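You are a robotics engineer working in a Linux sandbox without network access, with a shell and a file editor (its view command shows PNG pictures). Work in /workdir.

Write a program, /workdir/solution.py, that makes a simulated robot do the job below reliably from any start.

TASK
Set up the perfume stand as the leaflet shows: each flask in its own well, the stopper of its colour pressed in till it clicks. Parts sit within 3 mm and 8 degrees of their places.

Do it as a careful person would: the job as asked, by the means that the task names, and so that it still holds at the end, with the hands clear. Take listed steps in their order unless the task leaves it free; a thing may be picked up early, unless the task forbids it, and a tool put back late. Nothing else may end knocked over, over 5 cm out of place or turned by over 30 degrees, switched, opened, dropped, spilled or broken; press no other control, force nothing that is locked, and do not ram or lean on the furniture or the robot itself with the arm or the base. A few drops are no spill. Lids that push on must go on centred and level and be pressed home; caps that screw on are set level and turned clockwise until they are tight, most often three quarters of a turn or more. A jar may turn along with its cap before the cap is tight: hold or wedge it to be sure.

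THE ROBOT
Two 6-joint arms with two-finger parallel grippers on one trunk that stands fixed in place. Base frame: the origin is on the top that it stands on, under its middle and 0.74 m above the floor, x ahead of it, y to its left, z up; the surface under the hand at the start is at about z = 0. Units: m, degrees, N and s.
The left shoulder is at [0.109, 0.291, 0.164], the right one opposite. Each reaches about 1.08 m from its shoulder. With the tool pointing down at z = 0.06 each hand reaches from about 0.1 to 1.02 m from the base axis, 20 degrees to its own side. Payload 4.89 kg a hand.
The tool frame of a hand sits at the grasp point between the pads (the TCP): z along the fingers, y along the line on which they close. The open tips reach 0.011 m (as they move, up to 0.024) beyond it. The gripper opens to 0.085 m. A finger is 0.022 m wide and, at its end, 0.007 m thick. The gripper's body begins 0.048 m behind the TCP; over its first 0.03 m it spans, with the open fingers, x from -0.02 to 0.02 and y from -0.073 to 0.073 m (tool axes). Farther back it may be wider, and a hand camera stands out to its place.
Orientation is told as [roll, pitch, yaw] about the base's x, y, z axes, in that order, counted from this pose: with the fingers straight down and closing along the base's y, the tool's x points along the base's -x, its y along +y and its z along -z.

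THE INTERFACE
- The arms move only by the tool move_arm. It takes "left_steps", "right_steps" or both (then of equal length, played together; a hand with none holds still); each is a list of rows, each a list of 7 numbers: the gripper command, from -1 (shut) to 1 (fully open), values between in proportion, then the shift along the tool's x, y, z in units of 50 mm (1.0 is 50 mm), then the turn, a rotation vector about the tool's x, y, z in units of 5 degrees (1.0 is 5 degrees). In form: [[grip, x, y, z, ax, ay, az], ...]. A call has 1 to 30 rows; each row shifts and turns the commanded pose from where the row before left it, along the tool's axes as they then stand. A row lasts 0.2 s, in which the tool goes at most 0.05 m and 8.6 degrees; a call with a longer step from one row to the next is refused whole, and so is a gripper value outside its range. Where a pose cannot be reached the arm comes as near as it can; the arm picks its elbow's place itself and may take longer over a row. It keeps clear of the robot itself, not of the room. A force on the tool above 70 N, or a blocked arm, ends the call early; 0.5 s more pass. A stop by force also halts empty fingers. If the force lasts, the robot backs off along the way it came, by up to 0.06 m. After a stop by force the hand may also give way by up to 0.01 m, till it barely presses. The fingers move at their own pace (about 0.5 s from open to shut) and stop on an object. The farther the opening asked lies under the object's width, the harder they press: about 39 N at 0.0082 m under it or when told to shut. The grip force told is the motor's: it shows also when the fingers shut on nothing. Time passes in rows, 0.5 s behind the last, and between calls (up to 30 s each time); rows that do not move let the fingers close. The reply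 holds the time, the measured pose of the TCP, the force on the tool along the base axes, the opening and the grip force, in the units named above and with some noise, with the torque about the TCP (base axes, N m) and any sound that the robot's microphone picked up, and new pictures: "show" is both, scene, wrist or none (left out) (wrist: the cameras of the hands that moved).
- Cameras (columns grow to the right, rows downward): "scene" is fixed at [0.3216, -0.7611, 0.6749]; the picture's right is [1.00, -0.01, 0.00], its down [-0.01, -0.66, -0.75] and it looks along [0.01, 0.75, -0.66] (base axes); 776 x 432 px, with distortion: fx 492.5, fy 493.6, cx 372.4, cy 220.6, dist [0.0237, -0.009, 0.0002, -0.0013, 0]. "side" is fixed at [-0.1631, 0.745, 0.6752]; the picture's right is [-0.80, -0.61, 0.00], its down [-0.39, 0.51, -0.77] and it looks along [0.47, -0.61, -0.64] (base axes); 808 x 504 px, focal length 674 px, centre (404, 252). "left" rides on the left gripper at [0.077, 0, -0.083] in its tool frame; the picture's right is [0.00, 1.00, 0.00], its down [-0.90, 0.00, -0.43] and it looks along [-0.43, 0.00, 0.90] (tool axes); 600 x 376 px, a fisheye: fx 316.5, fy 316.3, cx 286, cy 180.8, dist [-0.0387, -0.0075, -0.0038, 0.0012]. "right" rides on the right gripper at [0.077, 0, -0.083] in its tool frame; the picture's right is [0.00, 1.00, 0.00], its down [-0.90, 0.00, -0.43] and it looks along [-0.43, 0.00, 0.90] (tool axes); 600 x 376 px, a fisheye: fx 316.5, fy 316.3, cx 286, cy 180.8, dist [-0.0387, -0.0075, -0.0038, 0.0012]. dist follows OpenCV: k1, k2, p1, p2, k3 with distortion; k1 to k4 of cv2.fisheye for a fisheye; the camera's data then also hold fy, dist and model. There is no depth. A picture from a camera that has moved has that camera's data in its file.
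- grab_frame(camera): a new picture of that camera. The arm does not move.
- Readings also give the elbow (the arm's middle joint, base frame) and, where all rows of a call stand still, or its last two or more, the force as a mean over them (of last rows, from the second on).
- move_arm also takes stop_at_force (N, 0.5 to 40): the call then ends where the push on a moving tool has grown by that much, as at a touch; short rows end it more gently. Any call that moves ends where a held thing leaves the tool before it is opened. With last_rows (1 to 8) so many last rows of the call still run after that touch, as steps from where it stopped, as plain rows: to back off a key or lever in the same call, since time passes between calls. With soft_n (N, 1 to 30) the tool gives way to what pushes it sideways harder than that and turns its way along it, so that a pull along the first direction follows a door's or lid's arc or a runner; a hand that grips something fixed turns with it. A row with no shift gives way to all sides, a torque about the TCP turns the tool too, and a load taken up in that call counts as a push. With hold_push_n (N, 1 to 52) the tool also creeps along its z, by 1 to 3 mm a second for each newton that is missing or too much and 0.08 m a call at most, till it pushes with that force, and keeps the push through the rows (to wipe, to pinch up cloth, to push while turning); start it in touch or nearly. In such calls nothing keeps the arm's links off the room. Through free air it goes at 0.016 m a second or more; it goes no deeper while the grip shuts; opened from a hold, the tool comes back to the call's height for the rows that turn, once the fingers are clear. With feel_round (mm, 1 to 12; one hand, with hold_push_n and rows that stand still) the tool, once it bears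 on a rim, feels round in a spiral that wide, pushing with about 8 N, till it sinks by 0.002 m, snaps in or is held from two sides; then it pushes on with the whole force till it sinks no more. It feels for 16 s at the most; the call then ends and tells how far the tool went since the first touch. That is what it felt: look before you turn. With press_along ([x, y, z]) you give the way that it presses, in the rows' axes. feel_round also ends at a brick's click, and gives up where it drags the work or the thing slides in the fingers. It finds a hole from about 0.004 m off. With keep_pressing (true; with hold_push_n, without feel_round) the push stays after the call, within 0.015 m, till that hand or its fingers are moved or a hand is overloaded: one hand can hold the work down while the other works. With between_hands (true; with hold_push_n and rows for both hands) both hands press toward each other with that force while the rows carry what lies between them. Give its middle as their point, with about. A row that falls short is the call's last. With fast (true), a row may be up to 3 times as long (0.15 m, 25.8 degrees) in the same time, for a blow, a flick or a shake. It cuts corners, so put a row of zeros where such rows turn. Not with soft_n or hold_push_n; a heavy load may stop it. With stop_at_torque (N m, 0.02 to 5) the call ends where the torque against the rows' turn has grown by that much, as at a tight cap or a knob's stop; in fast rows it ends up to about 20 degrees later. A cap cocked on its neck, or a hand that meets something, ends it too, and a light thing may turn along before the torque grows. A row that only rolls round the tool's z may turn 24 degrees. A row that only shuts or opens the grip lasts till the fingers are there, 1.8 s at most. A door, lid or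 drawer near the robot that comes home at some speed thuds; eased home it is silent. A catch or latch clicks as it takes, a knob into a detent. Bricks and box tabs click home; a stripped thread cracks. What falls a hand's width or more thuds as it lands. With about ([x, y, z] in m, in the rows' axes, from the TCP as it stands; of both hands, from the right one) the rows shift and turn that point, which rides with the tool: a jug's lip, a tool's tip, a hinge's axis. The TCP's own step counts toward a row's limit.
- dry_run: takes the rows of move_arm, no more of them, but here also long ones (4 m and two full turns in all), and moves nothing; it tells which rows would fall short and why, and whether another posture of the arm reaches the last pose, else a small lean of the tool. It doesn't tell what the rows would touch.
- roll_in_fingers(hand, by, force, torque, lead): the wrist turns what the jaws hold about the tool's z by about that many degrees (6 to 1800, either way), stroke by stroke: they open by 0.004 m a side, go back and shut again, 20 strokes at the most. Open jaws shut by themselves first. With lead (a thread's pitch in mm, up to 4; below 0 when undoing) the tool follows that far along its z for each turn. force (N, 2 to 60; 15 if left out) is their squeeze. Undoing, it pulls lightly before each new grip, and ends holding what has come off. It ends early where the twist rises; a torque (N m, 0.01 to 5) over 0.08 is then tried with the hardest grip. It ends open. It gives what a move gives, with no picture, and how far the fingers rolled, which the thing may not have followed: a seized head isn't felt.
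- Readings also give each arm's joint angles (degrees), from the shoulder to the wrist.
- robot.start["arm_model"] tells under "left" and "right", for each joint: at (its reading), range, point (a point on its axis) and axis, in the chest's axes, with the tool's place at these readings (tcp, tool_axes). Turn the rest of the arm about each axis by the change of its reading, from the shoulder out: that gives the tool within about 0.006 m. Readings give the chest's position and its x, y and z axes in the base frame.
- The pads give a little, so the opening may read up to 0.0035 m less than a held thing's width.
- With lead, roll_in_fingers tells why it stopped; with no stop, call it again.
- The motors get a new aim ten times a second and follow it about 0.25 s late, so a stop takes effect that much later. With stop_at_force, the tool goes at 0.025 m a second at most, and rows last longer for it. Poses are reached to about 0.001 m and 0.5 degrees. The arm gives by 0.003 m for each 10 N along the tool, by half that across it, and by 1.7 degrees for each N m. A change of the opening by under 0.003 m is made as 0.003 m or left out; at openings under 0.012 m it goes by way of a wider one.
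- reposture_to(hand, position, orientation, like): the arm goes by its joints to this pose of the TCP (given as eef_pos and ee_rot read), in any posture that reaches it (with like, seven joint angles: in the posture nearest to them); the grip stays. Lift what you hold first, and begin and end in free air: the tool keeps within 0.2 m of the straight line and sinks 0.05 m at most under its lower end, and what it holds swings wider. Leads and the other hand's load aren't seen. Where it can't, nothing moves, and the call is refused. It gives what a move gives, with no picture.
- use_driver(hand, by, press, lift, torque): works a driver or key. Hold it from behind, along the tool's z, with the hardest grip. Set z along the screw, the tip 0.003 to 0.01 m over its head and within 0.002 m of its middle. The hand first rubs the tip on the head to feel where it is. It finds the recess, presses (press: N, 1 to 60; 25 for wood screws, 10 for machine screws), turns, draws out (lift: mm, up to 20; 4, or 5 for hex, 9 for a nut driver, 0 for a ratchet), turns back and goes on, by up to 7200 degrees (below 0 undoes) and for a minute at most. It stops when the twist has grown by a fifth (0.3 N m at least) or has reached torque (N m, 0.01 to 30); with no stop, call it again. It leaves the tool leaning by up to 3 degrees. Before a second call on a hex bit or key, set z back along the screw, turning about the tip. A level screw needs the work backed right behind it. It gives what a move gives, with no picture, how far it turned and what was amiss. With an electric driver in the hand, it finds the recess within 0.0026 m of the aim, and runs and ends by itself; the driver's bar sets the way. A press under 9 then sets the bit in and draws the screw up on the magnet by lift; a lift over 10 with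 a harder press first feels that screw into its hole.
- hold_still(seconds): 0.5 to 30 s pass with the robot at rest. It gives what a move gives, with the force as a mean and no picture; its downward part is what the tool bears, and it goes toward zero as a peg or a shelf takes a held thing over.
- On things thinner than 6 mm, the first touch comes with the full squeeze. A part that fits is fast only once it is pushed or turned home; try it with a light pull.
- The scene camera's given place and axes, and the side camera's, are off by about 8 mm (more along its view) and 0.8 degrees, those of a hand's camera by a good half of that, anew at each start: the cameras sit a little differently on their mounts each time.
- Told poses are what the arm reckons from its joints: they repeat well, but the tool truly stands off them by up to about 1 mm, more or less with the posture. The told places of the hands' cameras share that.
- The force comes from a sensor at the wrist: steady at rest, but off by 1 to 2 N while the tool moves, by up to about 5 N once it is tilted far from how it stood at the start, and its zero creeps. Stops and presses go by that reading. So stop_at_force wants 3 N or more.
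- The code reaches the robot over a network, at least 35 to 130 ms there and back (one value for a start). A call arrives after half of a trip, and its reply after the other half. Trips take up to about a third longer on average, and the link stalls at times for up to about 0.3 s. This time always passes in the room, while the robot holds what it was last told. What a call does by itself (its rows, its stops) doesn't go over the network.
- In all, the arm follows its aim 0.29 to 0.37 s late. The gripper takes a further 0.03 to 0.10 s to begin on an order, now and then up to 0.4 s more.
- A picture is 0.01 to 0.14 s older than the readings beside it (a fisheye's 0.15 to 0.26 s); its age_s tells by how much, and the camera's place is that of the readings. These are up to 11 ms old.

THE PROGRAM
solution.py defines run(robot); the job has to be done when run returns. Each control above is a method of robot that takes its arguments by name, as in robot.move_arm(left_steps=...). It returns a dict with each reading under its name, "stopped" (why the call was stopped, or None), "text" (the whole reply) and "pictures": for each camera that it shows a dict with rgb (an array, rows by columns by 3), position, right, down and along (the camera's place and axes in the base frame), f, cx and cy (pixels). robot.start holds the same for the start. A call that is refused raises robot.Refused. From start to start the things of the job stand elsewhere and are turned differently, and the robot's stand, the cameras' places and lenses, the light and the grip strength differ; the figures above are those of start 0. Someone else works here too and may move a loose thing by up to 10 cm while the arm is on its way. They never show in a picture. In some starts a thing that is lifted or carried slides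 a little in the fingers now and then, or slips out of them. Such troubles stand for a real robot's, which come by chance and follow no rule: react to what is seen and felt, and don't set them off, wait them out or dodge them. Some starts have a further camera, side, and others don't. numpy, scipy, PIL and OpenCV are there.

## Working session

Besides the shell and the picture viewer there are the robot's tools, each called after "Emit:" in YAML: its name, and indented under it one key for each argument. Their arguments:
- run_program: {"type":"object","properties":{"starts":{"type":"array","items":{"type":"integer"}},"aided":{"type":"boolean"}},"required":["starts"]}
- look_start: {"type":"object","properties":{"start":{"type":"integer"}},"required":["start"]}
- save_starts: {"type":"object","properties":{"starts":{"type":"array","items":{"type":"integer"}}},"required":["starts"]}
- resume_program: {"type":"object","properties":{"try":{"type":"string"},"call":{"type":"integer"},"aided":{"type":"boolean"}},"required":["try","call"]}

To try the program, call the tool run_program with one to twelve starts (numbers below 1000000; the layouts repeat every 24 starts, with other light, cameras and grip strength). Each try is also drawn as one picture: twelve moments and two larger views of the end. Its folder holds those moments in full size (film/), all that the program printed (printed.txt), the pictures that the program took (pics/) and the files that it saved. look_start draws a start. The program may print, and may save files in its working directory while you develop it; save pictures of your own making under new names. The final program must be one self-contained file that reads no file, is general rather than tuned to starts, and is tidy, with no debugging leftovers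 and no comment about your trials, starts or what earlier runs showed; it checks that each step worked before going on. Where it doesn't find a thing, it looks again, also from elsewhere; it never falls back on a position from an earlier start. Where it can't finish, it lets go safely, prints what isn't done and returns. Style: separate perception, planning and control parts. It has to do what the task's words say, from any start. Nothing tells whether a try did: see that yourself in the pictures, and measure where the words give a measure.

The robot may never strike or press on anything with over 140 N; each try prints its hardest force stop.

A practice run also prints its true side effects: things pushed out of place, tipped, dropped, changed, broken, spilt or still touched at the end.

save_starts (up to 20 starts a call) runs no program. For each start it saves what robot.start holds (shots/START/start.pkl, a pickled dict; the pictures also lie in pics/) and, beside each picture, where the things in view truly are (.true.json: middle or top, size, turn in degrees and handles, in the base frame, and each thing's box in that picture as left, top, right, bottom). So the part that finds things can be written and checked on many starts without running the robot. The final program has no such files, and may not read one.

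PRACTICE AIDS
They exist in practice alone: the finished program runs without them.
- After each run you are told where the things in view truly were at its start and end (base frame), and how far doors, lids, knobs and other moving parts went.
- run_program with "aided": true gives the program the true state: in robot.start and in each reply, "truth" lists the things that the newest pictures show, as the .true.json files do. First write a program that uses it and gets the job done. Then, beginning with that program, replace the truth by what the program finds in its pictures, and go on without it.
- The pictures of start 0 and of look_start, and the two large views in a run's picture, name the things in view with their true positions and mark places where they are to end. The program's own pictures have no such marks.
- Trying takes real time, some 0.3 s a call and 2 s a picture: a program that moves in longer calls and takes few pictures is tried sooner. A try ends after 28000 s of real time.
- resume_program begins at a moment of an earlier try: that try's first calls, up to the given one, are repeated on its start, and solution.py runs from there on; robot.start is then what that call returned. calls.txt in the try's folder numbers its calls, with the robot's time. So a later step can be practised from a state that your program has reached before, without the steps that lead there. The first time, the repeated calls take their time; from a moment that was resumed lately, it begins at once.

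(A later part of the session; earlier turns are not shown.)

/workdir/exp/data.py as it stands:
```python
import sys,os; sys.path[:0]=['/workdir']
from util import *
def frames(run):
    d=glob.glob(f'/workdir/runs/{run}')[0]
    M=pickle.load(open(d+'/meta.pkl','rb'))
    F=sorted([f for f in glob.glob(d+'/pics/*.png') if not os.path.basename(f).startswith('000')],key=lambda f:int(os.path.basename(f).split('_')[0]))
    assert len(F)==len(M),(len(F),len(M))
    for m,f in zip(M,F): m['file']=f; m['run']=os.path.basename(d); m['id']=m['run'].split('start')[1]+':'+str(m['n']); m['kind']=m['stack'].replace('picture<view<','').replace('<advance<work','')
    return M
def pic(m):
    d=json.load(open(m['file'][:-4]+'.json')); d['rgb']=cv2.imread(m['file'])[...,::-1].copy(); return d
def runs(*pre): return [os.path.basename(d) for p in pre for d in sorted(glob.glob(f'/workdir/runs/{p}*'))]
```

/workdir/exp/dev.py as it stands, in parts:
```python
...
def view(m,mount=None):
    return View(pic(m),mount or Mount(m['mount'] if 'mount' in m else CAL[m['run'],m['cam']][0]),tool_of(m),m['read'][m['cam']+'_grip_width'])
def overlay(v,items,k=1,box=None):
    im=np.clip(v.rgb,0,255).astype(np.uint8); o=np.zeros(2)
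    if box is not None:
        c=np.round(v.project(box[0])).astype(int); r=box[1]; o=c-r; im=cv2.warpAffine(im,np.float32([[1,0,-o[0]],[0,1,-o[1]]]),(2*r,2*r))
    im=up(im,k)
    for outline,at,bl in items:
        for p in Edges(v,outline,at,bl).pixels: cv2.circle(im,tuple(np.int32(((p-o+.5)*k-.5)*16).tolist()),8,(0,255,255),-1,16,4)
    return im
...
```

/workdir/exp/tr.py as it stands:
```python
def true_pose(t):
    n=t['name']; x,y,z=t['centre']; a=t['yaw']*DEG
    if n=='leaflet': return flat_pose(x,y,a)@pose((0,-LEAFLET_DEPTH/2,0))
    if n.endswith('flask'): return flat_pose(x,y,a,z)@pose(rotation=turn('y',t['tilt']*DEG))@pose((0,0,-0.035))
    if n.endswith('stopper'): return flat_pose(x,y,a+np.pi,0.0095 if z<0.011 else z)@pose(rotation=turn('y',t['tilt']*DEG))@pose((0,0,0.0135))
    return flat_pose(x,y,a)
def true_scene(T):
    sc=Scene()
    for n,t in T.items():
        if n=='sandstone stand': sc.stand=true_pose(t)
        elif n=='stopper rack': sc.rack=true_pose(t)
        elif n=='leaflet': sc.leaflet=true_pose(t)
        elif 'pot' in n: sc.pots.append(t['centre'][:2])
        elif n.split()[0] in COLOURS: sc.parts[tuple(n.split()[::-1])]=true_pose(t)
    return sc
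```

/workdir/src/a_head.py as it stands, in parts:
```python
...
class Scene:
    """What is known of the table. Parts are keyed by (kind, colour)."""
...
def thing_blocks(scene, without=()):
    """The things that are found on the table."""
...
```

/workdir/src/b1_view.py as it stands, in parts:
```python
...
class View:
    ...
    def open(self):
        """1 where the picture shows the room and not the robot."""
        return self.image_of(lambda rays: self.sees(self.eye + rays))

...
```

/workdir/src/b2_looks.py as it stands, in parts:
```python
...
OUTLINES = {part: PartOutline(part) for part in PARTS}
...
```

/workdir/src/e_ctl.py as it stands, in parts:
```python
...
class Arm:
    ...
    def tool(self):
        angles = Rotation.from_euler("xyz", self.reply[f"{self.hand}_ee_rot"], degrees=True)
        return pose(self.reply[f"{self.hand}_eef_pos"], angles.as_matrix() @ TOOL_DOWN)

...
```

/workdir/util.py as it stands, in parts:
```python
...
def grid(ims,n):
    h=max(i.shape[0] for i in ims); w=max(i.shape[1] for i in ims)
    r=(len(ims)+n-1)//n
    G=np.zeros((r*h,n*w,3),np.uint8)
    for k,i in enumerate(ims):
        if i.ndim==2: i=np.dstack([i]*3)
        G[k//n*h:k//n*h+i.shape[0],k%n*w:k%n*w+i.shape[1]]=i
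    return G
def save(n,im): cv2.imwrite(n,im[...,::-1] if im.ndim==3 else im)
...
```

```bash
cd /workdir && cat > lg.sh <<'E'
#!/bin/bash
# usage: lg.sh run [from to]
awk -v a=${2:-0} -v b=${3:-99999} '/^[0-9]/{n=$1} /^  #/{if(n>=a&&n<=b) print n $0}' /workdir/runs/*$1/log.txt
E
chmod +x lg.sh; ./lg.sh 014_start40
```

```text
85  # update_boxes [0.293, -0.176] err [-0.1, 0.6] 0.2 [0.3, -0.379] err [0.0, 0.6] -0.1
85  # find_part blue stopper [0.52, 0.12, 0.04, 0.05, 0.05] [0.362, -0.021, 0.009] tilt 90 err [-1.1, 1.0, -0.5] dtilt -0
85  # find_part green stopper [0.53, 0.17, 0.53, 0.06, 0.06] [0.399, -0.292, 0.009] tilt 90 err [-0.1, 0.4, -0.5] dtilt -0
85  # find_part orange stopper [0.42, 0.18, 0.09, 0.19, 0.12] [0.224, -0.493, 0.009] tilt 90 err [0.1, -0.5, -0.5] dtilt -0
85  # find_part red stopper [0.54, 0.04, 0.05, 0.16, 0.04] [0.393, -0.069, 0.009] tilt 90 err [-0.2, 1.0, -0.5] dtilt -0
85  # find_part blue flask [0.3, 0.15, 0.19, 0.18, 0.33] [0.157, -0.033, 0.035] tilt 0 err [2.8, -1.7, 0.0] dtilt 0
85  # find_part green flask [0.35, 0.06, 0.05, 0.09, 0.04] [0.241, 0.103, 0.035] tilt 0 err [-2.6, 1.3, 0.0] dtilt 0
85  # find_part orange flask [0.41, 0.17, 0.09, 0.11, 0.24] [0.366, 0.051, 0.035] tilt 0 err [0.0, -0.5, 0.0] dtilt 0
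85  # find_part red flask [0.3, 0.07, 0.12, 0.08, 0.06] [0.444, 0.184, 0.035] tilt 0 err [0.1, 2.0, 0.0] dtilt 0
89  # track_part blue flask v=1 q=[0.73 0.  ] [0.154, -0.031, 0.035] tilt 0 err [0.5, -0.1, 0.0] dtilt 0
95  # track_part blue flask v=1 q=[0.43 0.  ] [0.155, -0.031, 0.035] tilt 0 err [0.8, 0.4, 0.0] dtilt 0
98  # track_part blue flask v=1 q=[0.48 0.  ] [0.154, -0.031, 0.035] tilt 0 err [0.5, 0.4, 0.0] dtilt 0
104  # track_held blue flask q=[0.47 0.44] [0.155, -0.031, 0.07] tilt 0 err [0.2, -0.1, -0.2] dtilt 0 prior  [0.2, -0.1, -0.3] dtilt 0
108  # track_held blue flask q=[0.51 0.52] [0.193, -0.21, 0.089] tilt 0 err [0.8, 0.1, -0.0] dtilt 0 prior  [0.8, -0.0, 0.3] dtilt 0
108  # track_stand q=0.74 [0.293, -0.177] err [0.3, 0.4] 0.1
117  # track_part blue flask v=1 q=[0.7 0. ] [0.194, -0.21, 0.054] tilt 0 err [0.6, -0.0, -0.0] dtilt 0
121  # track_part orange flask v=1 q=[0.72 0.  ] [0.366, 0.053, 0.035] tilt 0 err [-0.2, 0.6, 0.0] dtilt 0
126  # track_part orange flask v=1 q=[0.63 0.  ] [0.366, 0.053, 0.035] tilt 0 err [-0.3, 0.6, 0.0] dtilt 0
129  # track_part orange flask v=1 q=[0.59 0.  ] [0.366, 0.053, 0.035] tilt 0 err [-0.0, 0.7, 0.0] dtilt 0
135  # track_held orange flask q=[0.56 0.56] [0.365, 0.053, 0.07] tilt 1 err [0.2, 0.7, -0.4] dtilt -0 prior  [0.4, 0.6, -0.5] dtilt -1
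139  # track_held orange flask q=[0.59 0.61] [0.329, -0.176, 0.089] tilt 0 err [0.5, 0.4, 0.2] dtilt -1 prior  [0.5, 0.4, -0.3] dtilt -1
139  # track_stand q=0.76 [0.293, -0.177] err [0.4, 0.3] 0.3
148  # track_part orange flask v=1 q=[0.77 0.  ] [0.329, -0.175, 0.054] tilt 0 err [0.1, -0.1, -0.0] dtilt 0
152  # track_part red flask v=1 q=[0.72 0.  ] [0.444, 0.182, 0.035] tilt 0 err [-0.4, 0.0, 0.0] dtilt 0
156  # track_part red flask v=1 q=[0.4 0. ] [0.444, 0.182, 0.035] tilt 0 err [-0.0, -0.4, 0.0] dtilt 0
159  # track_part red flask v=1 q=[0.48 0.  ] [0.444, 0.182, 0.035] tilt 0 err [0.2, -0.3, 0.0] dtilt 0
165  # track_held red flask q=[0.45 0.38] [0.444, 0.182, 0.07] tilt 1 err [-0.2, 0.2, 0.3] dtilt -0 prior  [0.1, -0.1, 0.2] dtilt -0
169  # track_held red flask q=[0.54 0.56] [0.397, -0.159, 0.089] tilt 0 err [0.3, 0.3, 0.4] dtilt 0 prior  [0.2, 0.7, 0.2] dtilt 0
169  # track_stand q=0.72 [0.294, -0.177] err [0.7, 0.4] 0.2
178  # track_part red flask v=1 q=[0.78 0.  ] [0.398, -0.159, 0.054] tilt 0 err [0.7, 0.3, 0.0] dtilt 0
182  # track_part green flask v=1 q=[0.82 0.  ] [0.244, 0.102, 0.035] tilt 0 err [-0.1, 0.2, 0.0] dtilt 0
187  # track_part green flask v=1 q=[0.48 0.  ] [0.244, 0.102, 0.035] tilt 0 err [-0.3, 0.2, 0.0] dtilt 0
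190  # track_part green flask v=1 q=[0.53 0.  ] [0.244, 0.102, 0.035] tilt 0 err [-0.1, 0.2, 0.0] dtilt 0
196  # track_held green flask q=[0.5 0.5] [0.244, 0.102, 0.07] tilt 0 err [0.2, -0.1, -0.4] dtilt 0 prior  [0.3, -0.2, -0.1] dtilt 0
200  # track_held green flask q=[0.59 0.6 ] [0.262, -0.193, 0.089] tilt 0 err [1.0, 0.6, -0.2] dtilt 0 prior  [1.0, 0.4, -0.1] dtilt 0
200  # track_stand q=0.74 [0.293, -0.176] err [0.4, 0.5] 0.2
209  # track_part green flask v=1 q=[0.75 0.  ] [0.261, -0.194, 0.054] tilt 0 err [0.3, -0.5, 0.0] dtilt 0
213  # track_part blue stopper v=1 q=[0.69 0.  ] [0.363, -0.022, 0.009] tilt 90 err [-0.0, -0.1, -0.5] dtilt -0
218  # track_part blue stopper v=1 q=[0.66 0.  ] [0.363, -0.022, 0.009] tilt 90 err [-0.1, -0.1, -0.5] dtilt -0
221  # track_part blue stopper v=1 q=[0.67 0.  ] [0.363, -0.022, 0.009] tilt 90 err [0.2, -0.1, -0.5] dtilt -0
227  # track_held blue stopper q=[0.66 0.66] [0.362, -0.023, 0.054] tilt 90 err [0.5, 0.2, 0.0] dtilt -0 prior  [0.7, 0.3, -0.0] dtilt -0
231  # track_held blue stopper q=[0.54 0.54] [0.194, -0.211, 0.135] tilt 0 err [0.7, 0.4, -0.6] dtilt 0 prior  [1.2, 0.5, -0.6] dtilt 0
231  # track_stand q=0.48 [0.294, -0.177] err [0.8, -0.4] 0.2
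243  # track_part blue stopper v=1 q=[0.56 0.  ] [0.194, -0.21, 0.09] tilt 0 err [1.0, -0.1, -0.8] dtilt 0
259  # track_part blue stopper v=1 q=[0.56 0.  ] [0.194, -0.21, 0.09] tilt 0 err [0.7, 0.0, -0.5] dtilt 0
263  # track_part red stopper v=1 q=[0.63 0.  ] [0.393, -0.069, 0.009] tilt 90 err [-0.1, 0.5, -0.5] dtilt -0
268  # track_part red stopper v=1 q=[0.6 0. ] [0.393, -0.069, 0.009] tilt 90 err [0.3, 0.6, -0.5] dtilt -0
271  # track_part red stopper v=1 q=[0.66 0.  ] [0.393, -0.069, 0.009] tilt 90 err [0.4, 0.6, -0.5] dtilt -0
277  # track_held red stopper q=[0.63 0.64] [0.393, -0.071, 0.054] tilt 89 err [0.8, 0.4, -0.2] dtilt 0 prior  [1.1, 0.6, -0.2] dtilt 0
280  # track_held red stopper q=[0.57 0.59] [0.397, -0.159, 0.135] tilt 0 err [0.9, -0.0, -0.6] dtilt 0 prior  [1.2, 0.1, -0.8] dtilt 0
280  # track_stand q=0.46 [0.294, -0.177] err [1.3, -0.2] 0.2
291  # track_part red stopper v=1 q=[0.5 0. ] [0.397, -0.159, 0.09] tilt 0 err [0.4, 0.1, -0.6] dtilt 0
303  # track_part red stopper v=1 q=[0.53 0.  ] [0.397, -0.158, 0.089] tilt 0 err [0.5, 0.6, -0.8] dtilt 0
307  # track_part green stopper v=1 q=[0.65 0.  ] [0.4, -0.291, 0.009] tilt 90 err [0.5, 0.7, -0.5] dtilt -0
312  # track_part green stopper v=1 q=[0.56 0.  ] [0.4, -0.291, 0.009] tilt 90 err [0.8, 0.5, -0.5] dtilt -0
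315  # track_part green stopper v=1 q=[0.53 0.  ] [0.4, -0.291, 0.009] tilt 90 err [0.9, 0.8, -0.5] dtilt -0
321  # track_held green stopper q=[0.5 0.5] [0.4, -0.291, 0.053] tilt 90 err [0.8, -0.1, 0.1] dtilt -0 prior  [0.8, 0.2, 0.1] dtilt -0
334  # track_part green stopper v=1 q=[0. 0.] None true [0.416, -0.509, 0.01] tilt 90
346  # update_boxes [0.294, -0.177] err [1.3, -0.2] 0.2 [0.3, -0.38] err [-0.4, 0.1] 0.1
346  # find_part green stopper [0.6, 0.17, 0.6, 0.1, 0.09] [0.415, -0.511, 0.009] tilt 90 err [-0.6, -1.7, -0.5] dtilt -0
356  # track_part green stopper v=3 q=[0.57 0.  ] [0.416, -0.509, 0.009] tilt 89 err [-0.5, -0.0, -1.1] dtilt -1
360  # track_part green stopper v=1 q=[0.62 0.  ] [0.415, -0.51, 0.009] tilt 90 err [-0.6, -0.5, -0.5] dtilt -0
363  # track_part green stopper v=1 q=[0.61 0.  ] [0.415, -0.509, 0.009] tilt 90 err [-0.7, 0.0, -0.5] dtilt -0
369  # track_held green stopper q=[0.5 0.5] [0.416, -0.51, 0.055] tilt 90 err [-0.4, 0.2, 0.5] dtilt -0 prior  [0.4, 0.1, 0.5] dtilt -0
373  # track_held green stopper q=[0.52 0.52] [0.262, -0.194, 0.135] tilt 0 err [-0.7, 0.4, 0.0] dtilt 0 prior  [-0.8, 0.4, 0.2] dtilt 0
373  # track_stand q=0.49 [0.292, -0.177] err [-0.7, 0.3] 0.2
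385  # track_part green stopper v=1 q=[0.47 0.  ] [0.26, -0.193, 0.089] tilt 0 err [-0.7, 0.1, -1.6] dtilt 0
399  # track_part green stopper v=1 q=[0.49 0.  ] [0.26, -0.193, 0.088] tilt 0 err [-0.6, 0.3, -1.7] dtilt 0
406  # track_part orange stopper v=1 q=[0.6 0. ] [0.225, -0.493, 0.009] tilt 90 err [1.4, 0.1, -0.5] dtilt -0
410  # track_part orange stopper v=1 q=[0.6 0. ] [0.225, -0.493, 0.009] tilt 90 err [1.5, 0.2, -0.5] dtilt -0
413  # track_part orange stopper v=1 q=[0.64 0.  ] [0.226, -0.493, 0.009] tilt 90 err [1.7, 0.1, -0.5] dtilt -0
419  # track_held orange stopper q=[0.6  0.62] [0.226, -0.493, 0.054] tilt 90 err [1.5, -0.0, 0.2] dtilt -0 prior  [1.4, -0.1, 0.2] dtilt -0
423  # track_held orange stopper q=[0.53 0.53] [0.328, -0.176, 0.135] tilt 0 err [0.5, 0.8, 0.0] dtilt 0 prior  [0.3, 0.7, -0.1] dtilt 0
423  # track_stand q=0.43 [0.294, -0.177] err [0.9, -0.3] 0.2
434  # track_part orange stopper v=1 q=[0.47 0.  ] [0.329, -0.176, 0.09] tilt 0 err [0.5, 0.0, -0.9] dtilt 0
446  # track_part orange stopper v=1 q=[0.54 0.  ] [0.329, -0.175, 0.089] tilt 0 err [0.1, 0.5, -0.6] dtilt 0
458  # update_boxes [0.293, -0.177] err [0.3, 0.3] 0.2 [0.301, -0.379] err [0.6, 1.2] 0.2
458  # track_part blue flask v=3 q=[0.33 0.  ] [0.193, -0.212, 0.054] tilt 3 err [-0.1, -1.7, 0.1] dtilt 3
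458  # track_part green flask v=3 q=[0.37 0.  ] [0.261, -0.193, 0.053] tilt 1 err [0.4, -0.2, -1.1] dtilt 1
458  # track_part orange flask v=3 q=[0.46 0.  ] [0.329, -0.176, 0.053] tilt 1 err [0.0, -0.1, -1.2] dtilt 1
458  # track_part red flask v=3 q=[0.58 0.  ] [0.397, -0.159, 0.053] tilt 2 err [0.4, -0.1, -1.4] dtilt 2
458  # track_part blue stopper v=3 q=[0.61 0.  ] [0.193, -0.211, 0.09] tilt 1 err [0.4, -0.7, -0.2] dtilt 1
458  # track_part green stopper v=3 q=[0.61 0.  ] [0.261, -0.193, 0.089] tilt 2 err [0.3, 0.2, -1.0] dtilt 2
458  # track_part orange stopper v=3 q=[0.51 0.  ] [0.329, -0.176, 0.089] tilt 1 err [0.5, 0.3, -1.3] dtilt 1
458  # track_part red stopper v=3 q=[0.52 0.  ] [0.397, -0.158, 0.088] tilt 4 err [0.1, 1.0, -1.6] dtilt 4
460  # PRINT The perfume stand is set up.
```

```bash
cd /workdir && ./lg.sh 014_start41 | grep -v "^[0-9]*  # track_stand" | awk '$1>255' | cut -c1-170 | head -90
```

```text
260  # track_part blue stopper v=1 q=[0.56 0.  ] [0.226, -0.245, 0.009] tilt 90 err [1.4, 0.5, -0.5] dtilt -0
263  # track_part blue stopper v=1 q=[0.55 0.  ] [0.227, -0.244, 0.009] tilt 90 err [1.8, 1.3, -0.5] dtilt -0
269  # track_held blue stopper q=[0.1  0.13] None true [0.225, -0.245, 0.054] tilt 90 prior  [0.8, 0.2, -0.0] dtilt 0
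269  # PRINT Setback: the blue stopper does not sit well in the fingers.
282  # track_part blue stopper v=1 q=[0.64 0.  ] [0.287, -0.464, 0.009] tilt 90 err [0.8, 1.1, -0.5] dtilt -0
286  # track_part blue stopper v=1 q=[0.67 0.  ] [0.287, -0.464, 0.009] tilt 90 err [0.9, 1.3, -0.5] dtilt -0
289  # track_part blue stopper v=1 q=[0.65 0.  ] [0.287, -0.464, 0.009] tilt 90 err [0.8, 1.0, -0.5] dtilt -0
295  # track_held blue stopper q=[0.63 0.63] [0.286, -0.464, 0.054] tilt 90 err [1.4, 1.1, -0.5] dtilt -0 prior  [1.6, 1.2, -0.5] dtilt -0
299  # track_held blue stopper q=[0.54 0.56] [0.315, 0.168, 0.135] tilt 0 err [0.1, 1.1, 0.6] dtilt 0 prior  [0.2, 1.0, 0.4] dtilt 0
309  # track_part blue stopper v=1 q=[0.53 0.  ] [0.315, 0.167, 0.089] tilt 0 err [-0.4, 1.3, -2.1] dtilt 0
320  # track_part blue stopper v=1 q=[0.53 0.  ] [0.315, 0.167, 0.089] tilt 0 err [-0.2, 1.1, -1.4] dtilt 0
324  # track_part red stopper v=1 q=[0.63 0.  ] [0.236, -0.16, 0.009] tilt 90 err [0.5, 0.9, -0.5] dtilt -0
329  # track_part red stopper v=1 q=[0.52 0.  ] [0.237, -0.16, 0.009] tilt 90 err [1.0, 0.6, -0.5] dtilt -0
332  # track_part red stopper v=1 q=[0.38 0.  ] [0.237, -0.16, 0.009] tilt 90 err [1.1, 0.9, -0.5] dtilt -0
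338  # track_held red stopper q=[0.36 0.36] [0.237, -0.16, 0.055] tilt 90 err [0.6, -0.1, 0.5] dtilt -0 prior  [0.4, -0.2, 0.5] dtilt -0
347  # track_part red stopper v=1 q=[0.61 0.  ] [0.19, -0.02, 0.009] tilt 90 err [0.8, 0.9, -0.5] dtilt -0
352  # track_part red stopper v=1 q=[0.59 0.  ] [0.19, -0.02, 0.009] tilt 90 err [0.7, 0.8, -0.5] dtilt -0
355  # track_part red stopper v=1 q=[0.61 0.  ] [0.19, -0.02, 0.009] tilt 90 err [0.7, 0.9, -0.5] dtilt -0
360  # track_held red stopper q=[0.63 0.63] [0.19, -0.02, 0.054] tilt 90 err [0.5, 0.2, -0.5] dtilt 0 prior  [0.2, -0.2, -0.5] dtilt 0
363  # track_held red stopper q=[0.52 0.56] [0.388, -0.029, 0.135] tilt 0 err [0.5, 1.0, 1.2] dtilt 0 prior  [0.5, 1.0, 0.9] dtilt 0
371  # track_part red stopper v=1 q=[0.42 0.  ] [0.386, -0.029, 0.088] tilt 0 err [0.4, 1.9, -3.1] dtilt 0
382  # track_part red stopper v=1 q=[0.44 0.  ] [0.387, -0.029, 0.087] tilt 0 err [0.7, 1.7, -3.1] dtilt 0
386  # track_part orange stopper v=1 q=[0.59 0.  ] [0.217, -0.32, 0.009] tilt 90 err [0.9, 0.6, -0.5] dtilt -0
391  # track_part orange stopper v=1 q=[0.6 0. ] [0.217, -0.32, 0.009] tilt 90 err [0.6, 0.7, -0.5] dtilt -0
394  # track_part orange stopper v=1 q=[0.64 0.  ] [0.217, -0.32, 0.009] tilt 90 err [0.5, 0.9, -0.5] dtilt -0
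399  # track_held orange stopper q=[0.67 0.68] [0.216, -0.32, 0.054] tilt 90 err [0.2, 0.8, 0.1] dtilt -0 prior  [0.6, 1.1, 0.1] dtilt -0
403  # track_held orange stopper q=[0.62 0.63] [0.363, 0.037, 0.135] tilt 0 err [0.3, 0.7, 1.3] dtilt 0 prior  [0.3, 1.0, 1.0] dtilt 0
414  # track_part orange stopper v=1 q=[0.45 0.  ] [0.364, 0.036, 0.089] tilt 0 err [1.7, 0.8, -2.5] dtilt 0
426  # track_part orange stopper v=1 q=[0.48 0.  ] [0.363, 0.036, 0.088] tilt 0 err [1.2, 0.7, -2.1] dtilt 0
438  # update_boxes [0.358, 0.071] err [0.3, 1.2] -0.1 [0.301, -0.229] err [0.9, 1.5] -0.1
438  # track_part blue flask v=3 q=[0.28 0.  ] None true [0.315, 0.166, 0.054] tilt 0
438  # track_part green flask v=3 q=[0.34 0.  ] [0.339, 0.102, 0.053] tilt 1 err [-0.1, 1.0, -0.7] dtilt 1
438  # track_part orange flask v=3 q=[0.4 0. ] [0.363, 0.036, 0.054] tilt 2 err [1.3, 0.8, 0.1] dtilt 2
438  # track_part red flask v=3 q=[0.36 0.  ] [0.387, -0.029, 0.053] tilt 7 err [0.9, 2.0, -0.8] dtilt 7
438  # track_part blue stopper v=3 q=[0.34 0.  ] [0.312, 0.168, 0.089] tilt 4 err [-2.6, 2.5, -0.6] dtilt 4
438  # track_part green stopper v=3 q=[0.6 0. ] [0.339, 0.101, 0.09] tilt 1 err [0.2, 0.5, -0.4] dtilt 1
438  # track_part orange stopper v=3 q=[0.58 0.  ] [0.363, 0.036, 0.089] tilt 1 err [0.5, 0.5, -0.8] dtilt 1
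438  # track_part red stopper v=3 q=[0.41 0.  ] [0.386, -0.031, 0.09] tilt 1 err [0.3, 0.5, -0.5] dtilt 1
449  # update_boxes [0.358, 0.071] err [0.1, 1.2] -0.0 [0.301, -0.228] err [1.0, 2.0] 0.0
449  # find_part red flask [0.2, 0.09, 0.1, 0.21, 0.1] [0.386, -0.029, 0.071] tilt 0 err [-0.4, 2.2, 17.0] dtilt 0
460  # track_part red flask v=3 q=[0.29 0.  ] None true [0.386, -0.031, 0.054] tilt 0
501  # update_boxes [0.358, 0.071] err [0.1, 1.1] -0.0 [0.3, -0.229] err [0.4, 0.6] 0.1
501  # find_part red flask [0.14, 0.04, 0.04, 0.18, 0.03] [0.387, -0.03, 0.071] tilt 0 err [0.6, 0.8, 17.0] dtilt 0
513  # track_part red flask v=3 q=[0.31 0.  ] None true [0.386, -0.031, 0.054] tilt 0
555  # update_boxes [0.358, 0.071] err [0.2, 1.2] -0.1 [0.3, -0.23] err [0.2, 0.5] 0.0
555  # find_part red flask [0.13, 0.16, 0.04, 0.17, 0.03] [0.387, -0.031, 0.071] tilt 0 err [0.7, 0.5, 17.0] dtilt 0
567  # track_part red flask v=3 q=[0.34 0.  ] [0.386, -0.032, 0.058] tilt 2 err [-0.5, -0.7, 4.1] dtilt 2
578  # update_boxes [0.358, 0.071] err [0.3, 1.2] -0.0 [0.3, -0.23] err [0.2, 0.5] 0.0
578  # find_part blue flask [0.22, 0.19, 0.16, 0.09] [0.309, 0.163, 0.071] tilt 0 err [-5.5, -3.2, 17.0] dtilt 0
590  # track_part blue flask v=3 q=[0.37 0.  ] [0.315, 0.165, 0.063] tilt 9 err [-0.1, -1.0, 8.6] dtilt 9
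594  # track_part red flask v=1 q=[0.7 0. ] [0.387, -0.03, 0.054] tilt 0 err [1.0, 0.9, 0.0] dtilt 0
606  # track_part blue flask v=3 q=[0.25 0.  ] None true [0.315, 0.166, 0.054] tilt 0
619  # update_boxes [0.358, 0.071] err [0.4, 1.1] -0.0 [0.3, -0.23] err [0.2, 0.5] 0.0
619  # find_part blue flask [0.21, 0.17, 0.13, 0.09, 0.19] [0.31, 0.163, 0.071] tilt 0 err [-4.8, -3.4, 17.0] dtilt 0
631  # track_part blue flask v=3 q=[0.34 0.  ] [0.317, 0.166, 0.061] tilt 8 err [2.0, -0.3, 6.7] dtilt 8
636  # track_part blue flask v=1 q=[0.35 0.  ] [0.317, 0.166, 0.061] tilt 8 err [1.5, 0.1, 6.7] dtilt 8
639  # track_part blue flask v=1 q=[0.35 0.  ] [0.316, 0.166, 0.061] tilt 8 err [0.7, 0.3, 6.7] dtilt 8
645  # track_held blue flask q=[0.22 0.35] [0.314, 0.167, 0.093] tilt 4 err [-0.6, 1.0, 4.8] dtilt 3 prior  [0.9, -0.3, 6.9] dtilt 7
648  # track_held blue flask q=[0.36 0.37] [0.315, 0.167, 0.089] tilt 0 err [-0.1, 1.7, 4.0] dtilt -3 prior  [-0.1, 1.6, 4.0] dtilt -3
658  # track_held blue flask q=[0.25 0.34] [0.318, 0.166, 0.087] tilt 3 err [0.8, 1.9, 2.4] dtilt 2 prior  [-2.1, 2.3, 4.0] dtilt -1
667  # track_part blue flask v=1 q=[0.67 0.  ] [0.315, 0.167, 0.054] tilt 0 err [0.1, 1.0, 0.0] dtilt 0
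679  # update_boxes [0.358, 0.071] err [0.2, 1.1] -0.1 [0.3, -0.23] err [0.2, 0.5] 0.0
679  # track_part blue flask v=3 q=[0.31 0.  ] None true [0.315, 0.166, 0.054] tilt 0
679  # track_part green flask v=3 q=[0.46 0.  ] [0.339, 0.102, 0.054] tilt 1 err [0.1, 0.6, 0.3] dtilt 1
679  # track_part orange flask v=3 q=[0.35 0.  ] [0.362, 0.035, 0.053] tilt 1 err [0.3, 0.3, -1.2] dtilt 1
679  # track_part red flask v=3 q=[0.39 0.  ] [0.386, -0.032, 0.052] tilt 1 err [-0.1, -1.1, -2.2] dtilt 1
679  # track_part blue stopper v=3 q=[0.39 0.  ] [0.314, 0.167, 0.09] tilt 1 err [-1.0, 1.1, 0.0] dtilt 1
679  # track_part green stopper v=3 q=[0.59 0.  ] [0.339, 0.102, 0.089] tilt 3 err [0.5, 1.1, -0.6] dtilt 3
679  # track_part orange stopper v=3 q=[0.57 0.  ] [0.362, 0.035, 0.089] tilt 1 err [0.4, 0.4, -1.3] dtilt 1
679  # track_part red stopper v=3 q=[0.53 0.  ] [0.386, -0.03, 0.089] tilt 1 err [0.3, 1.0, -1.2] dtilt 1
693  # update_boxes [0.359, 0.071] err [0.6, 1.2] 0.0 [0.3, -0.23] err [0.2, 0.5] 0.0
693  # find_part blue flask [0.23, 0.11, 0.21, 0.13, 0.13] [0.316, 0.169, 0.071] tilt 0 err [1.0, 2.8, 17.0] dtilt 0
703  # track_part blue flask v=3 q=[0.3 0. ] None true [0.315, 0.166, 0.054] tilt 0
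744  # update_boxes [0.358, 0.071] err [0.4, 1.0] -0.0 [0.3, -0.23] err [0.1, 0.4] -0.1
744  # find_part blue flask [0.21, 0.1, 0.06, 0.21, 0.1] [0.314, 0.168, 0.071] tilt 0 err [-0.6, 1.8, 17.0] dtilt 0
757  # track_part blue flask v=3 q=[0.35 0.  ] [0.313, 0.166, 0.063] tilt 3 err [-1.6, 0.4, 9.4] dtilt 3
769  # track_part blue flask v=3 q=[0.27 0.  ] None true [0.315, 0.166, 0.054] tilt 0
781  # update_boxes [0.358, 0.07] err [-0.2, 0.0] -0.1 [0.3, -0.23] err [0.1, 0.4] -0.1
781  # find_part blue flask [0.22, 0.09, 0.15, 0.23, 0.17] [0.319, 0.165, 0.071] tilt 0 err [3.6, -0.9, 17.0] dtilt 0
794  # track_part blue flask v=3 q=[0.24 0.  ] None true [0.315, 0.166, 0.054] tilt 0
835  # update_boxes [0.358, 0.07] err [-0.1, 0.3] -0.0 [0.3, -0.23] err [-0.1, 0.0] 0.2
835  # find_part blue flask [0.22, 0.08, 0.06, 0.05, 0.22] [0.315, 0.167, 0.071] tilt 0 err [-0.5, 1.2, 17.0] dtilt 0
845  # track_part blue flask v=3 q=[0.33 0.  ] [0.316, 0.166, 0.065] tilt 10 err [0.7, -0.0, 11.2] dtilt 10
849  # track_part blue flask v=1 q=[0.3 0. ] None true [0.315, 0.166, 0.054] tilt 0
849  # PRINT Setback: the blue flask is no longer where it was.
864  # update_boxes [0.358, 0.071] err [0.4, 1.4] -0.1 [0.3, -0.23] err [-0.1, 0.0] 0.2
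864  # find_part blue flask [0.21, 0.08, 0.15, 0.2, 0.08] [0.316, 0.169, 0.071] tilt 0 err [1.3, 2.7, 17.0] dtilt 0
876  # track_part blue flask v=3 q=[0.22 0.  ] None true [0.315, 0.166, 0.054] tilt 0
918  # update_boxes [0.358, 0.071] err [0.3, 1.2] -0.1 [0.3, -0.23] err [0.1, 0.1] 0.1
918  # find_part blue flask [0.2, 0.07, 0.07, 0.2, 0.07] [0.314, 0.167, 0.071] tilt 0 err [-1.1, 0.6, 17.0] dtilt 0
```

```bash
cd /workdir && ./lg.sh 014_start42 0 470 | grep -E "None|PRINT|v=3|find_part|update" | cut -c1-170 | head -50;  ./lg.sh 014_start42 600 1050 | grep -E "orange stopper" | cut -c1-170 | head -20; grep -E "^17(3|40)" runs/014_start42/log.txt | tail -8 | cut -c1-250
```

```text
82  # update_boxes [0.39, -0.058] err [0.1, -0.2] 0.3 [0.309, -0.345] err [-0.4, -0.0] 0.5
82  # find_part blue stopper [0.43, 0.14, 0.13, 0.04, 0.07] [0.179, -0.251, 0.009] tilt 90 err [-1.9, 0.2, -0.5] dtilt -0
82  # find_part green stopper [0.46, 0.17, 0.15, 0.07, 0.44] [0.243, -0.188, 0.009] tilt 90 err [-1.3, -0.1, -0.5] dtilt -0
82  # find_part orange stopper [0.2, 0.34, 0.14, 0.08, 0.04] [0.191, -0.319, 0.009] tilt 90 err [-1.2, -0.5, -0.5] dtilt -0
82  # find_part red stopper [0.46, 0.12, 0.13, 0.07, 0.14] [0.237, -0.27, 0.009] tilt 90 err [-0.7, -0.7, -0.5] dtilt -0
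82  # find_part blue flask [0.31, 0.06, 0.32, 0.05, 0.1] [0.271, 0.239, 0.035] tilt 0 err [-0.2, -1.9, 0.0] dtilt 0
82  # find_part green flask [0.45, 0.45, 0.16, 0.09, 0.38] [0.435, 0.216, 0.035] tilt 0 err [-1.2, -8.3, 0.0] dtilt 0
82  # find_part orange flask [0.5, 0.08, 0.09, 0.08, 0.21] [0.229, 0.061, 0.035] tilt 0 err [-1.0, 0.4, 0.0] dtilt 0
82  # find_part red flask [0.27, 0.06, 0.06, 0.26, 0.08] [0.148, 0.256, 0.035] tilt 0 err [-0.6, 0.7, 0.0] dtilt 0
449  # update_boxes [0.388, -0.073] err [-2.0, -14.5] 0.3 [0.308, -0.345] err [-1.0, -0.5] 0.5
449  # track_part blue flask v=3 q=[0.27 0.  ] None true [0.384, -0.164, 0.054] tilt 0
449  # track_part green flask v=3 q=[0.16 0.  ] None true [0.393, -0.093, 0.054] tilt 0
449  # track_part orange flask v=3 q=[0.22 0.  ] None true [0.403, -0.024, 0.054] tilt 0
449  # track_part red flask v=3 q=[0.15 0.  ] None true [0.412, 0.045, 0.054] tilt 0
449  # track_part blue stopper v=3 q=[0.25 0.  ] None true [0.384, -0.164, 0.09] tilt 0
449  # track_part green stopper v=3 q=[0.08 0.  ] None true [0.393, -0.093, 0.09] tilt 0
449  # track_part orange stopper v=3 q=[0.08 0.  ] None true [0.403, -0.024, 0.09] tilt 0
449  # track_part red stopper v=3 q=[0.12 0.  ] None true [0.412, 0.045, 0.09] tilt 0
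461  # update_boxes [0.39, -0.059] err [-0.1, -0.6] 0.3 [0.308, -0.345] err [-1.0, -0.5] 0.5
461  # find_part red flask [0.22, 0.22, 0.09, 0.08, 0.1] [0.412, 0.051, 0.071] tilt 0 err [-0.5, 5.9, 17.0] dtilt 0
917  # find_part orange stopper [0.27, 0.18, 0.1, 0.07, 0.07] [0.412, 0.036, 0.087] tilt 137 err [10.4, 58.7, -3.4] dtilt 137
928  # track_part orange stopper v=3 q=[0.11 0.  ] None true [0.402, -0.023, 0.09] tilt 0
969  # find_part orange stopper [0.16, 0.13, 0.19, 0.07, 0.04] [0.159, -0.679, 0.009] tilt 90 err [-243.4, -656.5, -80.5] dtilt 90
980  # track_part orange stopper v=3 q=[0.08 0.  ] None true [0.402, -0.023, 0.09] tilt 0
1019  # find_part orange stopper [0.18, 0.16, 0.05, 0.09, 0.05] [0.413, 0.035, 0.086] tilt 137 err [11.1, 58.1, -3.5] dtilt 137
1031  # track_part orange stopper v=3 q=[0.13 0.  ] None true [0.402, -0.023, 0.09] tilt 0
1031  # PRINT Setback: the orange stopper is not found.
1733 t=2813.8 l n=2  [0.4121, 0.0444, 0.1465] [-0.2, -0.2, 15.0] F=[-3.0, -1.3, 25.3] w=0.0   | press<advance<attempt<work<attempt
1734 t=2814.9 l n=2  [0.4122, 0.0442, 0.1465] [-0.3, -0.3, 15.0] F=[-2.3, -1.5, 30.5] w=0.0   | press<advance<attempt<work<attempt
1735 t=2816.0 l n=2  [0.4122, 0.044, 0.1464] [-0.3, -0.3, 15.0] F=[-2.4, -1.4, 34.7] w=0.0   | press<advance<attempt<work<attempt
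1736 t=2817.1 l n=2  [0.4123, 0.0446, 0.1465] [-0.2, -0.4, 15.0] F=[-3.4, 1.5, 37.3] w=0.0   | press<advance<attempt<work<attempt
1737 t=2818.2 l n=2  [0.4125, 0.0438, 0.1463] [-0.5, -0.4, 15.0] F=[-4.0, -2.0, 43.7] w=0.0   | press<advance<attempt<work<attempt
1738 t=2819.2 l n=2  [0.4128, 0.0442, 0.1466] [-0.2, -0.5, 15.0] F=[-5.0, 2.3, 47.5] w=0.0   | press<advance<attempt<work<attempt
1739 t=2820.3 l n=2  [0.4132, 0.0443, 0.1466] [-0.4, -0.5, 15.0] F=[-5.3, 1.6, 51.9] w=0.0   | press<advance<attempt<work<attempt
1740 t=2821.3 l n=2  [0.4128, 0.0431, 0.1473] [-0.3, -0.5, 15.0] F=[-0.5, -0.7, 3.3] w=0.0  stopped in row 2 (left hand): the force on the tool passed its limit at 70 N (the readings are from after the stop); the commanded pose is now the measured on
```

```bash
cd /workdir && export OMP_NUM_THREADS=1 && cat >> exp/dev.py <<'E'
def frame(run,n): return [m for m in frames('*'+run) if m['n']==n][0]
def scene_of(m): return Scene(**m['scene'])
E
cat > exp/show.py <<'E'
exec(open('/workdir/exp/dev.py').read())
ims=[]
for a in sys.argv[1:]:
    r,ns=a.split(':')
    for n in ns.split(','):
        m=frame(r,int(n)); v=view(m); sc=scene_of(m)
        it=[(OUTLINES[p],at,thing_blocks(sc,[p])) for p,at in sc.parts.items() if p==m['part']]
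        if m['held']: it.append((OUTLINES[m['held'][0]],v.tool@m['held'][1],()))
        ims.append(lab(overlay(v,it,1),m['id']+' '+m['kind'][:40]))
save('/workdir/v/a.png',grid(ims,min(len(ims),2 if len(ims)<5 else 3)))
E
python exp/show.py 014_start41:263,269,430,434
```

```text
(no output)
```

View /workdir/v/a.png

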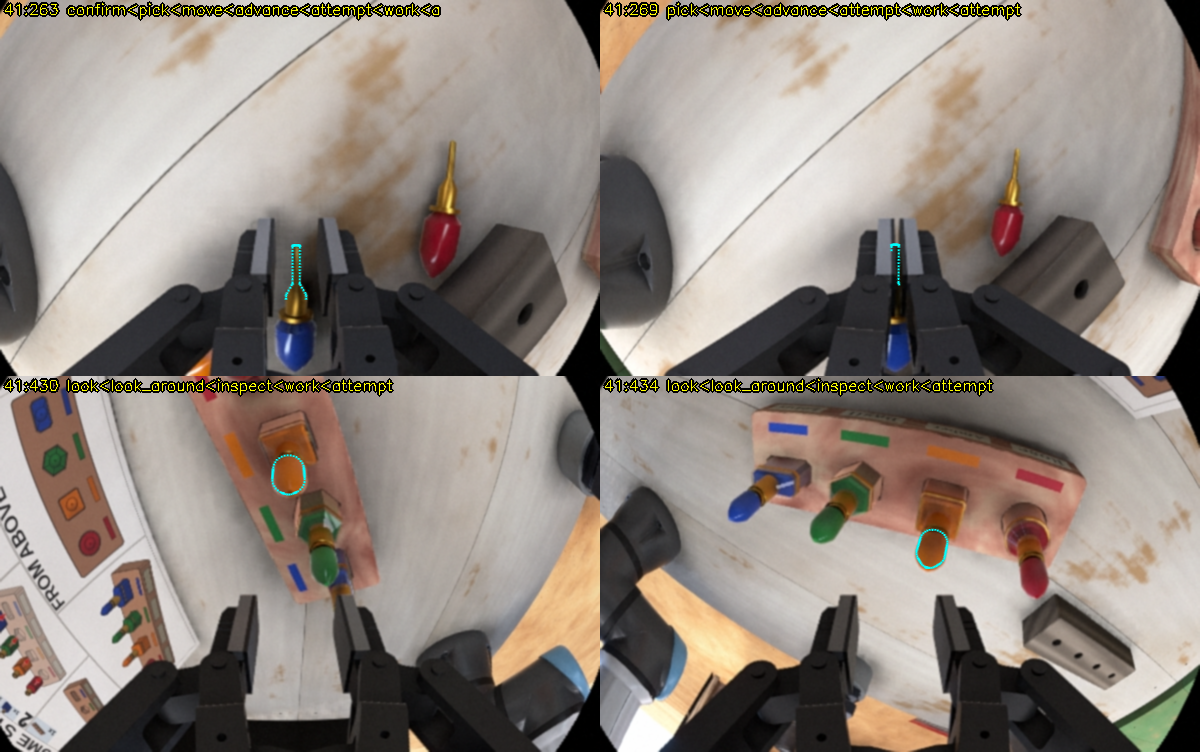

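```bash
cd /workdir && grep -E "^(26[0-9]|27[0-9]) " runs/014_start41/log.txt | cut -c1-200; grep -h "snap" runs/01[234]*/log.txt | grep -o "F=\[[^]]*\]" | awk -F, '{print $3}' | tr -d ']' | sort -n | tr '\n' ' '; ./lg.sh 014_start42 0 449 | grep stand
```

```text
260 PIC left ('stopper', 'blue') picture<view<confirm<pick<move<advance<attempt<work<attempt
261 t=431.1 l n=12 {'stop_at_force': 5.0} [0.2052, -0.2266, 0.0306] [0.1, 25.0, -41.3] F=[-1.1, -0.8, 0.4] w=0.018   | feel<pick<move<advance<attempt<work<attempt
262 t=432.2 l n=1  [0.2053, -0.2267, 0.0306] [0.1, 25.0, -41.3] F=[-0.9, -0.5, 1.0] w=0.018   | picture<view<confirm<pick<move<advance<attempt<work<attempt
263 PIC left ('stopper', 'blue') picture<view<confirm<pick<move<advance<attempt<work<attempt
264 t=433.6 l n=1  [0.2053, -0.2266, 0.0305] [-0.4, 24.7, -41.5] F=[-1.2, -0.3, 0.8] w=0.0035   | grip<pick<move<advance<attempt<work<attempt
265 t=434.6 l n=1  [0.2053, -0.2266, 0.0305] [-0.4, 24.7, -41.5] F=[-1.0, -0.5, 0.7] w=0.0035   | grip<pick<move<advance<attempt<work<attempt
266 t=436.5 l n=5  [0.2053, -0.2268, 0.0753] [-0.4, 24.7, -41.5] F=[-1.3, -0.4, -0.6] w=0.0035   | _reach<follow<line<pick<move<advance<attempt<work<attempt
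267 t=437.5 l n=1  [0.2053, -0.2268, 0.0751] [0.1, 25.0, -41.3] F=[-1.3, -0.4, -0.4] w=0.0035   | _reach<follow<line<pick<move<advance<attempt<work<attempt
268 t=438.5 l n=1  [0.2053, -0.2268, 0.0751] [0.1, 25.0, -41.3] F=[-1.1, -0.3, -0.5] w=0.0035   | picture<view<pick<move<advance<attempt<work<attempt
269 PIC left ('stopper', 'blue') picture<view<pick<move<advance<attempt<work<attempt
270 t=440.0 l n=2  [0.2053, -0.2268, 0.0751] [0.1, 25.0, -41.3] F=[-1.1, -0.6, -0.3] w=0.0035   | free_hand<attempt<recover<work<attempt
271 t=442.0 l n=6  [0.2059, -0.2269, 0.1253] [0.1, 25.0, -41.3] F=[-0.9, -0.5, -0.3] w=0.0035   | _reach<follow<line<free_hand<attempt<recover<work<attempt
272 t=443.1 l n=1  [0.2059, -0.2269, 0.1251] [0.1, 25.0, -41.3] F=[-1.0, -0.5, -0.6] w=0.0035   | _reach<follow<line<free_hand<attempt<recover<work<attempt
273 t=447.3 l n=17  [0.268, -0.4848, 0.0751] [0.4, 24.5, 59.8] F=[-0.7, 0.4, 0.3] w=0.0035   | _reach<follow<travel<lay_down<free_hand<attempt<recover<work<attempt
274 t=448.4 l n=1  [0.2698, -0.4855, 0.0747] [0.2, 25.0, 60.2] F=[-0.9, 0.0, 0.0] w=0.0035   | _reach<follow<travel<lay_down<free_hand<attempt<recover<work<attempt
275 t=452.2 l n=15 {'stop_at_force': 4.0} [0.2698, -0.4861, 0.0306] [-0.1, 24.4, 60.0] F=[-0.8, -0.6, 0.9] w=0.0035   | feel<lay_down<free_hand<attempt<recover<work<attempt
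276 t=453.4 l n=1  [0.2698, -0.4861, 0.0305] [-0.1, 24.4, 60.0] F=[-0.5, -0.4, 0.9] w=0.014   | grip<release<lay_down<free_hand<attempt<recover<work<attempt
277 t=455.2 l n=5  [0.2695, -0.486, 0.0752] [-0.1, 24.4, 60.0] F=[-0.8, -0.4, 0.6] w=0.014   | _reach<follow<line<release<lay_down<free_hand<attempt<recover<work<attempt
278 t=456.5 l n=1  [0.2695, -0.486, 0.0753] [-0.1, 24.4, 60.0] F=[-1.0, -0.1, 0.6] w=0.0328   | grip<free_hand<attempt<recover<work<attempt
279 t=458.5 l n=4  [0.3149, -0.4068, 0.0895] [0.0, 15.5, 60.1] F=[-0.5, -0.5, 0.3] w=0.0328   | _reach<follow<travel<look<examine<move<advance<attempt<work<attempt
 10.2  10.9  11.3  11.6  13.4  14.2  14.3  14.3  14.7  14.7  15.6  16.4  16.8  16.8  16.9  17.2  17.8  18.0  18.0  18.2  18.5  18.6  19.1  19.2  19.2  19.3  19.6  19.7  19.8  19.9  20.0  20.3  20.6  21.6  22.0  22.5  23.3  23.8  23.8  24.0  24.0  24.2  25.1  25.5  25.8  26.0  26.5  27.4  28.0  28.0  28.6  31.3  31.9  32.2 104  # track_stand q=0.78 [0.39, -0.058] err [-0.3, -0.4] 0.3
136  # track_stand q=0.78 [0.39, -0.059] err [-0.3, -0.5] 0.3
139  # track_stand q=0.79 [0.39, -0.058] err [-0.2, -0.4] 0.3
169  # track_stand q=0.81 [0.39, -0.058] err [0.1, -0.5] 0.3
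200  # track_stand q=0.67 [0.39, -0.058] err [-0.2, -0.3] 0.3
233  # track_stand q=0.51 [0.391, -0.058] err [1.2, -0.2] 0.3
278  # track_stand q=0.49 [0.392, -0.059] err [1.8, -1.4] 0.3
345  # track_stand q=0.42 [0.391, -0.058] err [0.9, -0.2] 0.3
412  # track_stand q=0.53 [0.391, -0.058] err [0.6, -0.2] 0.3
```

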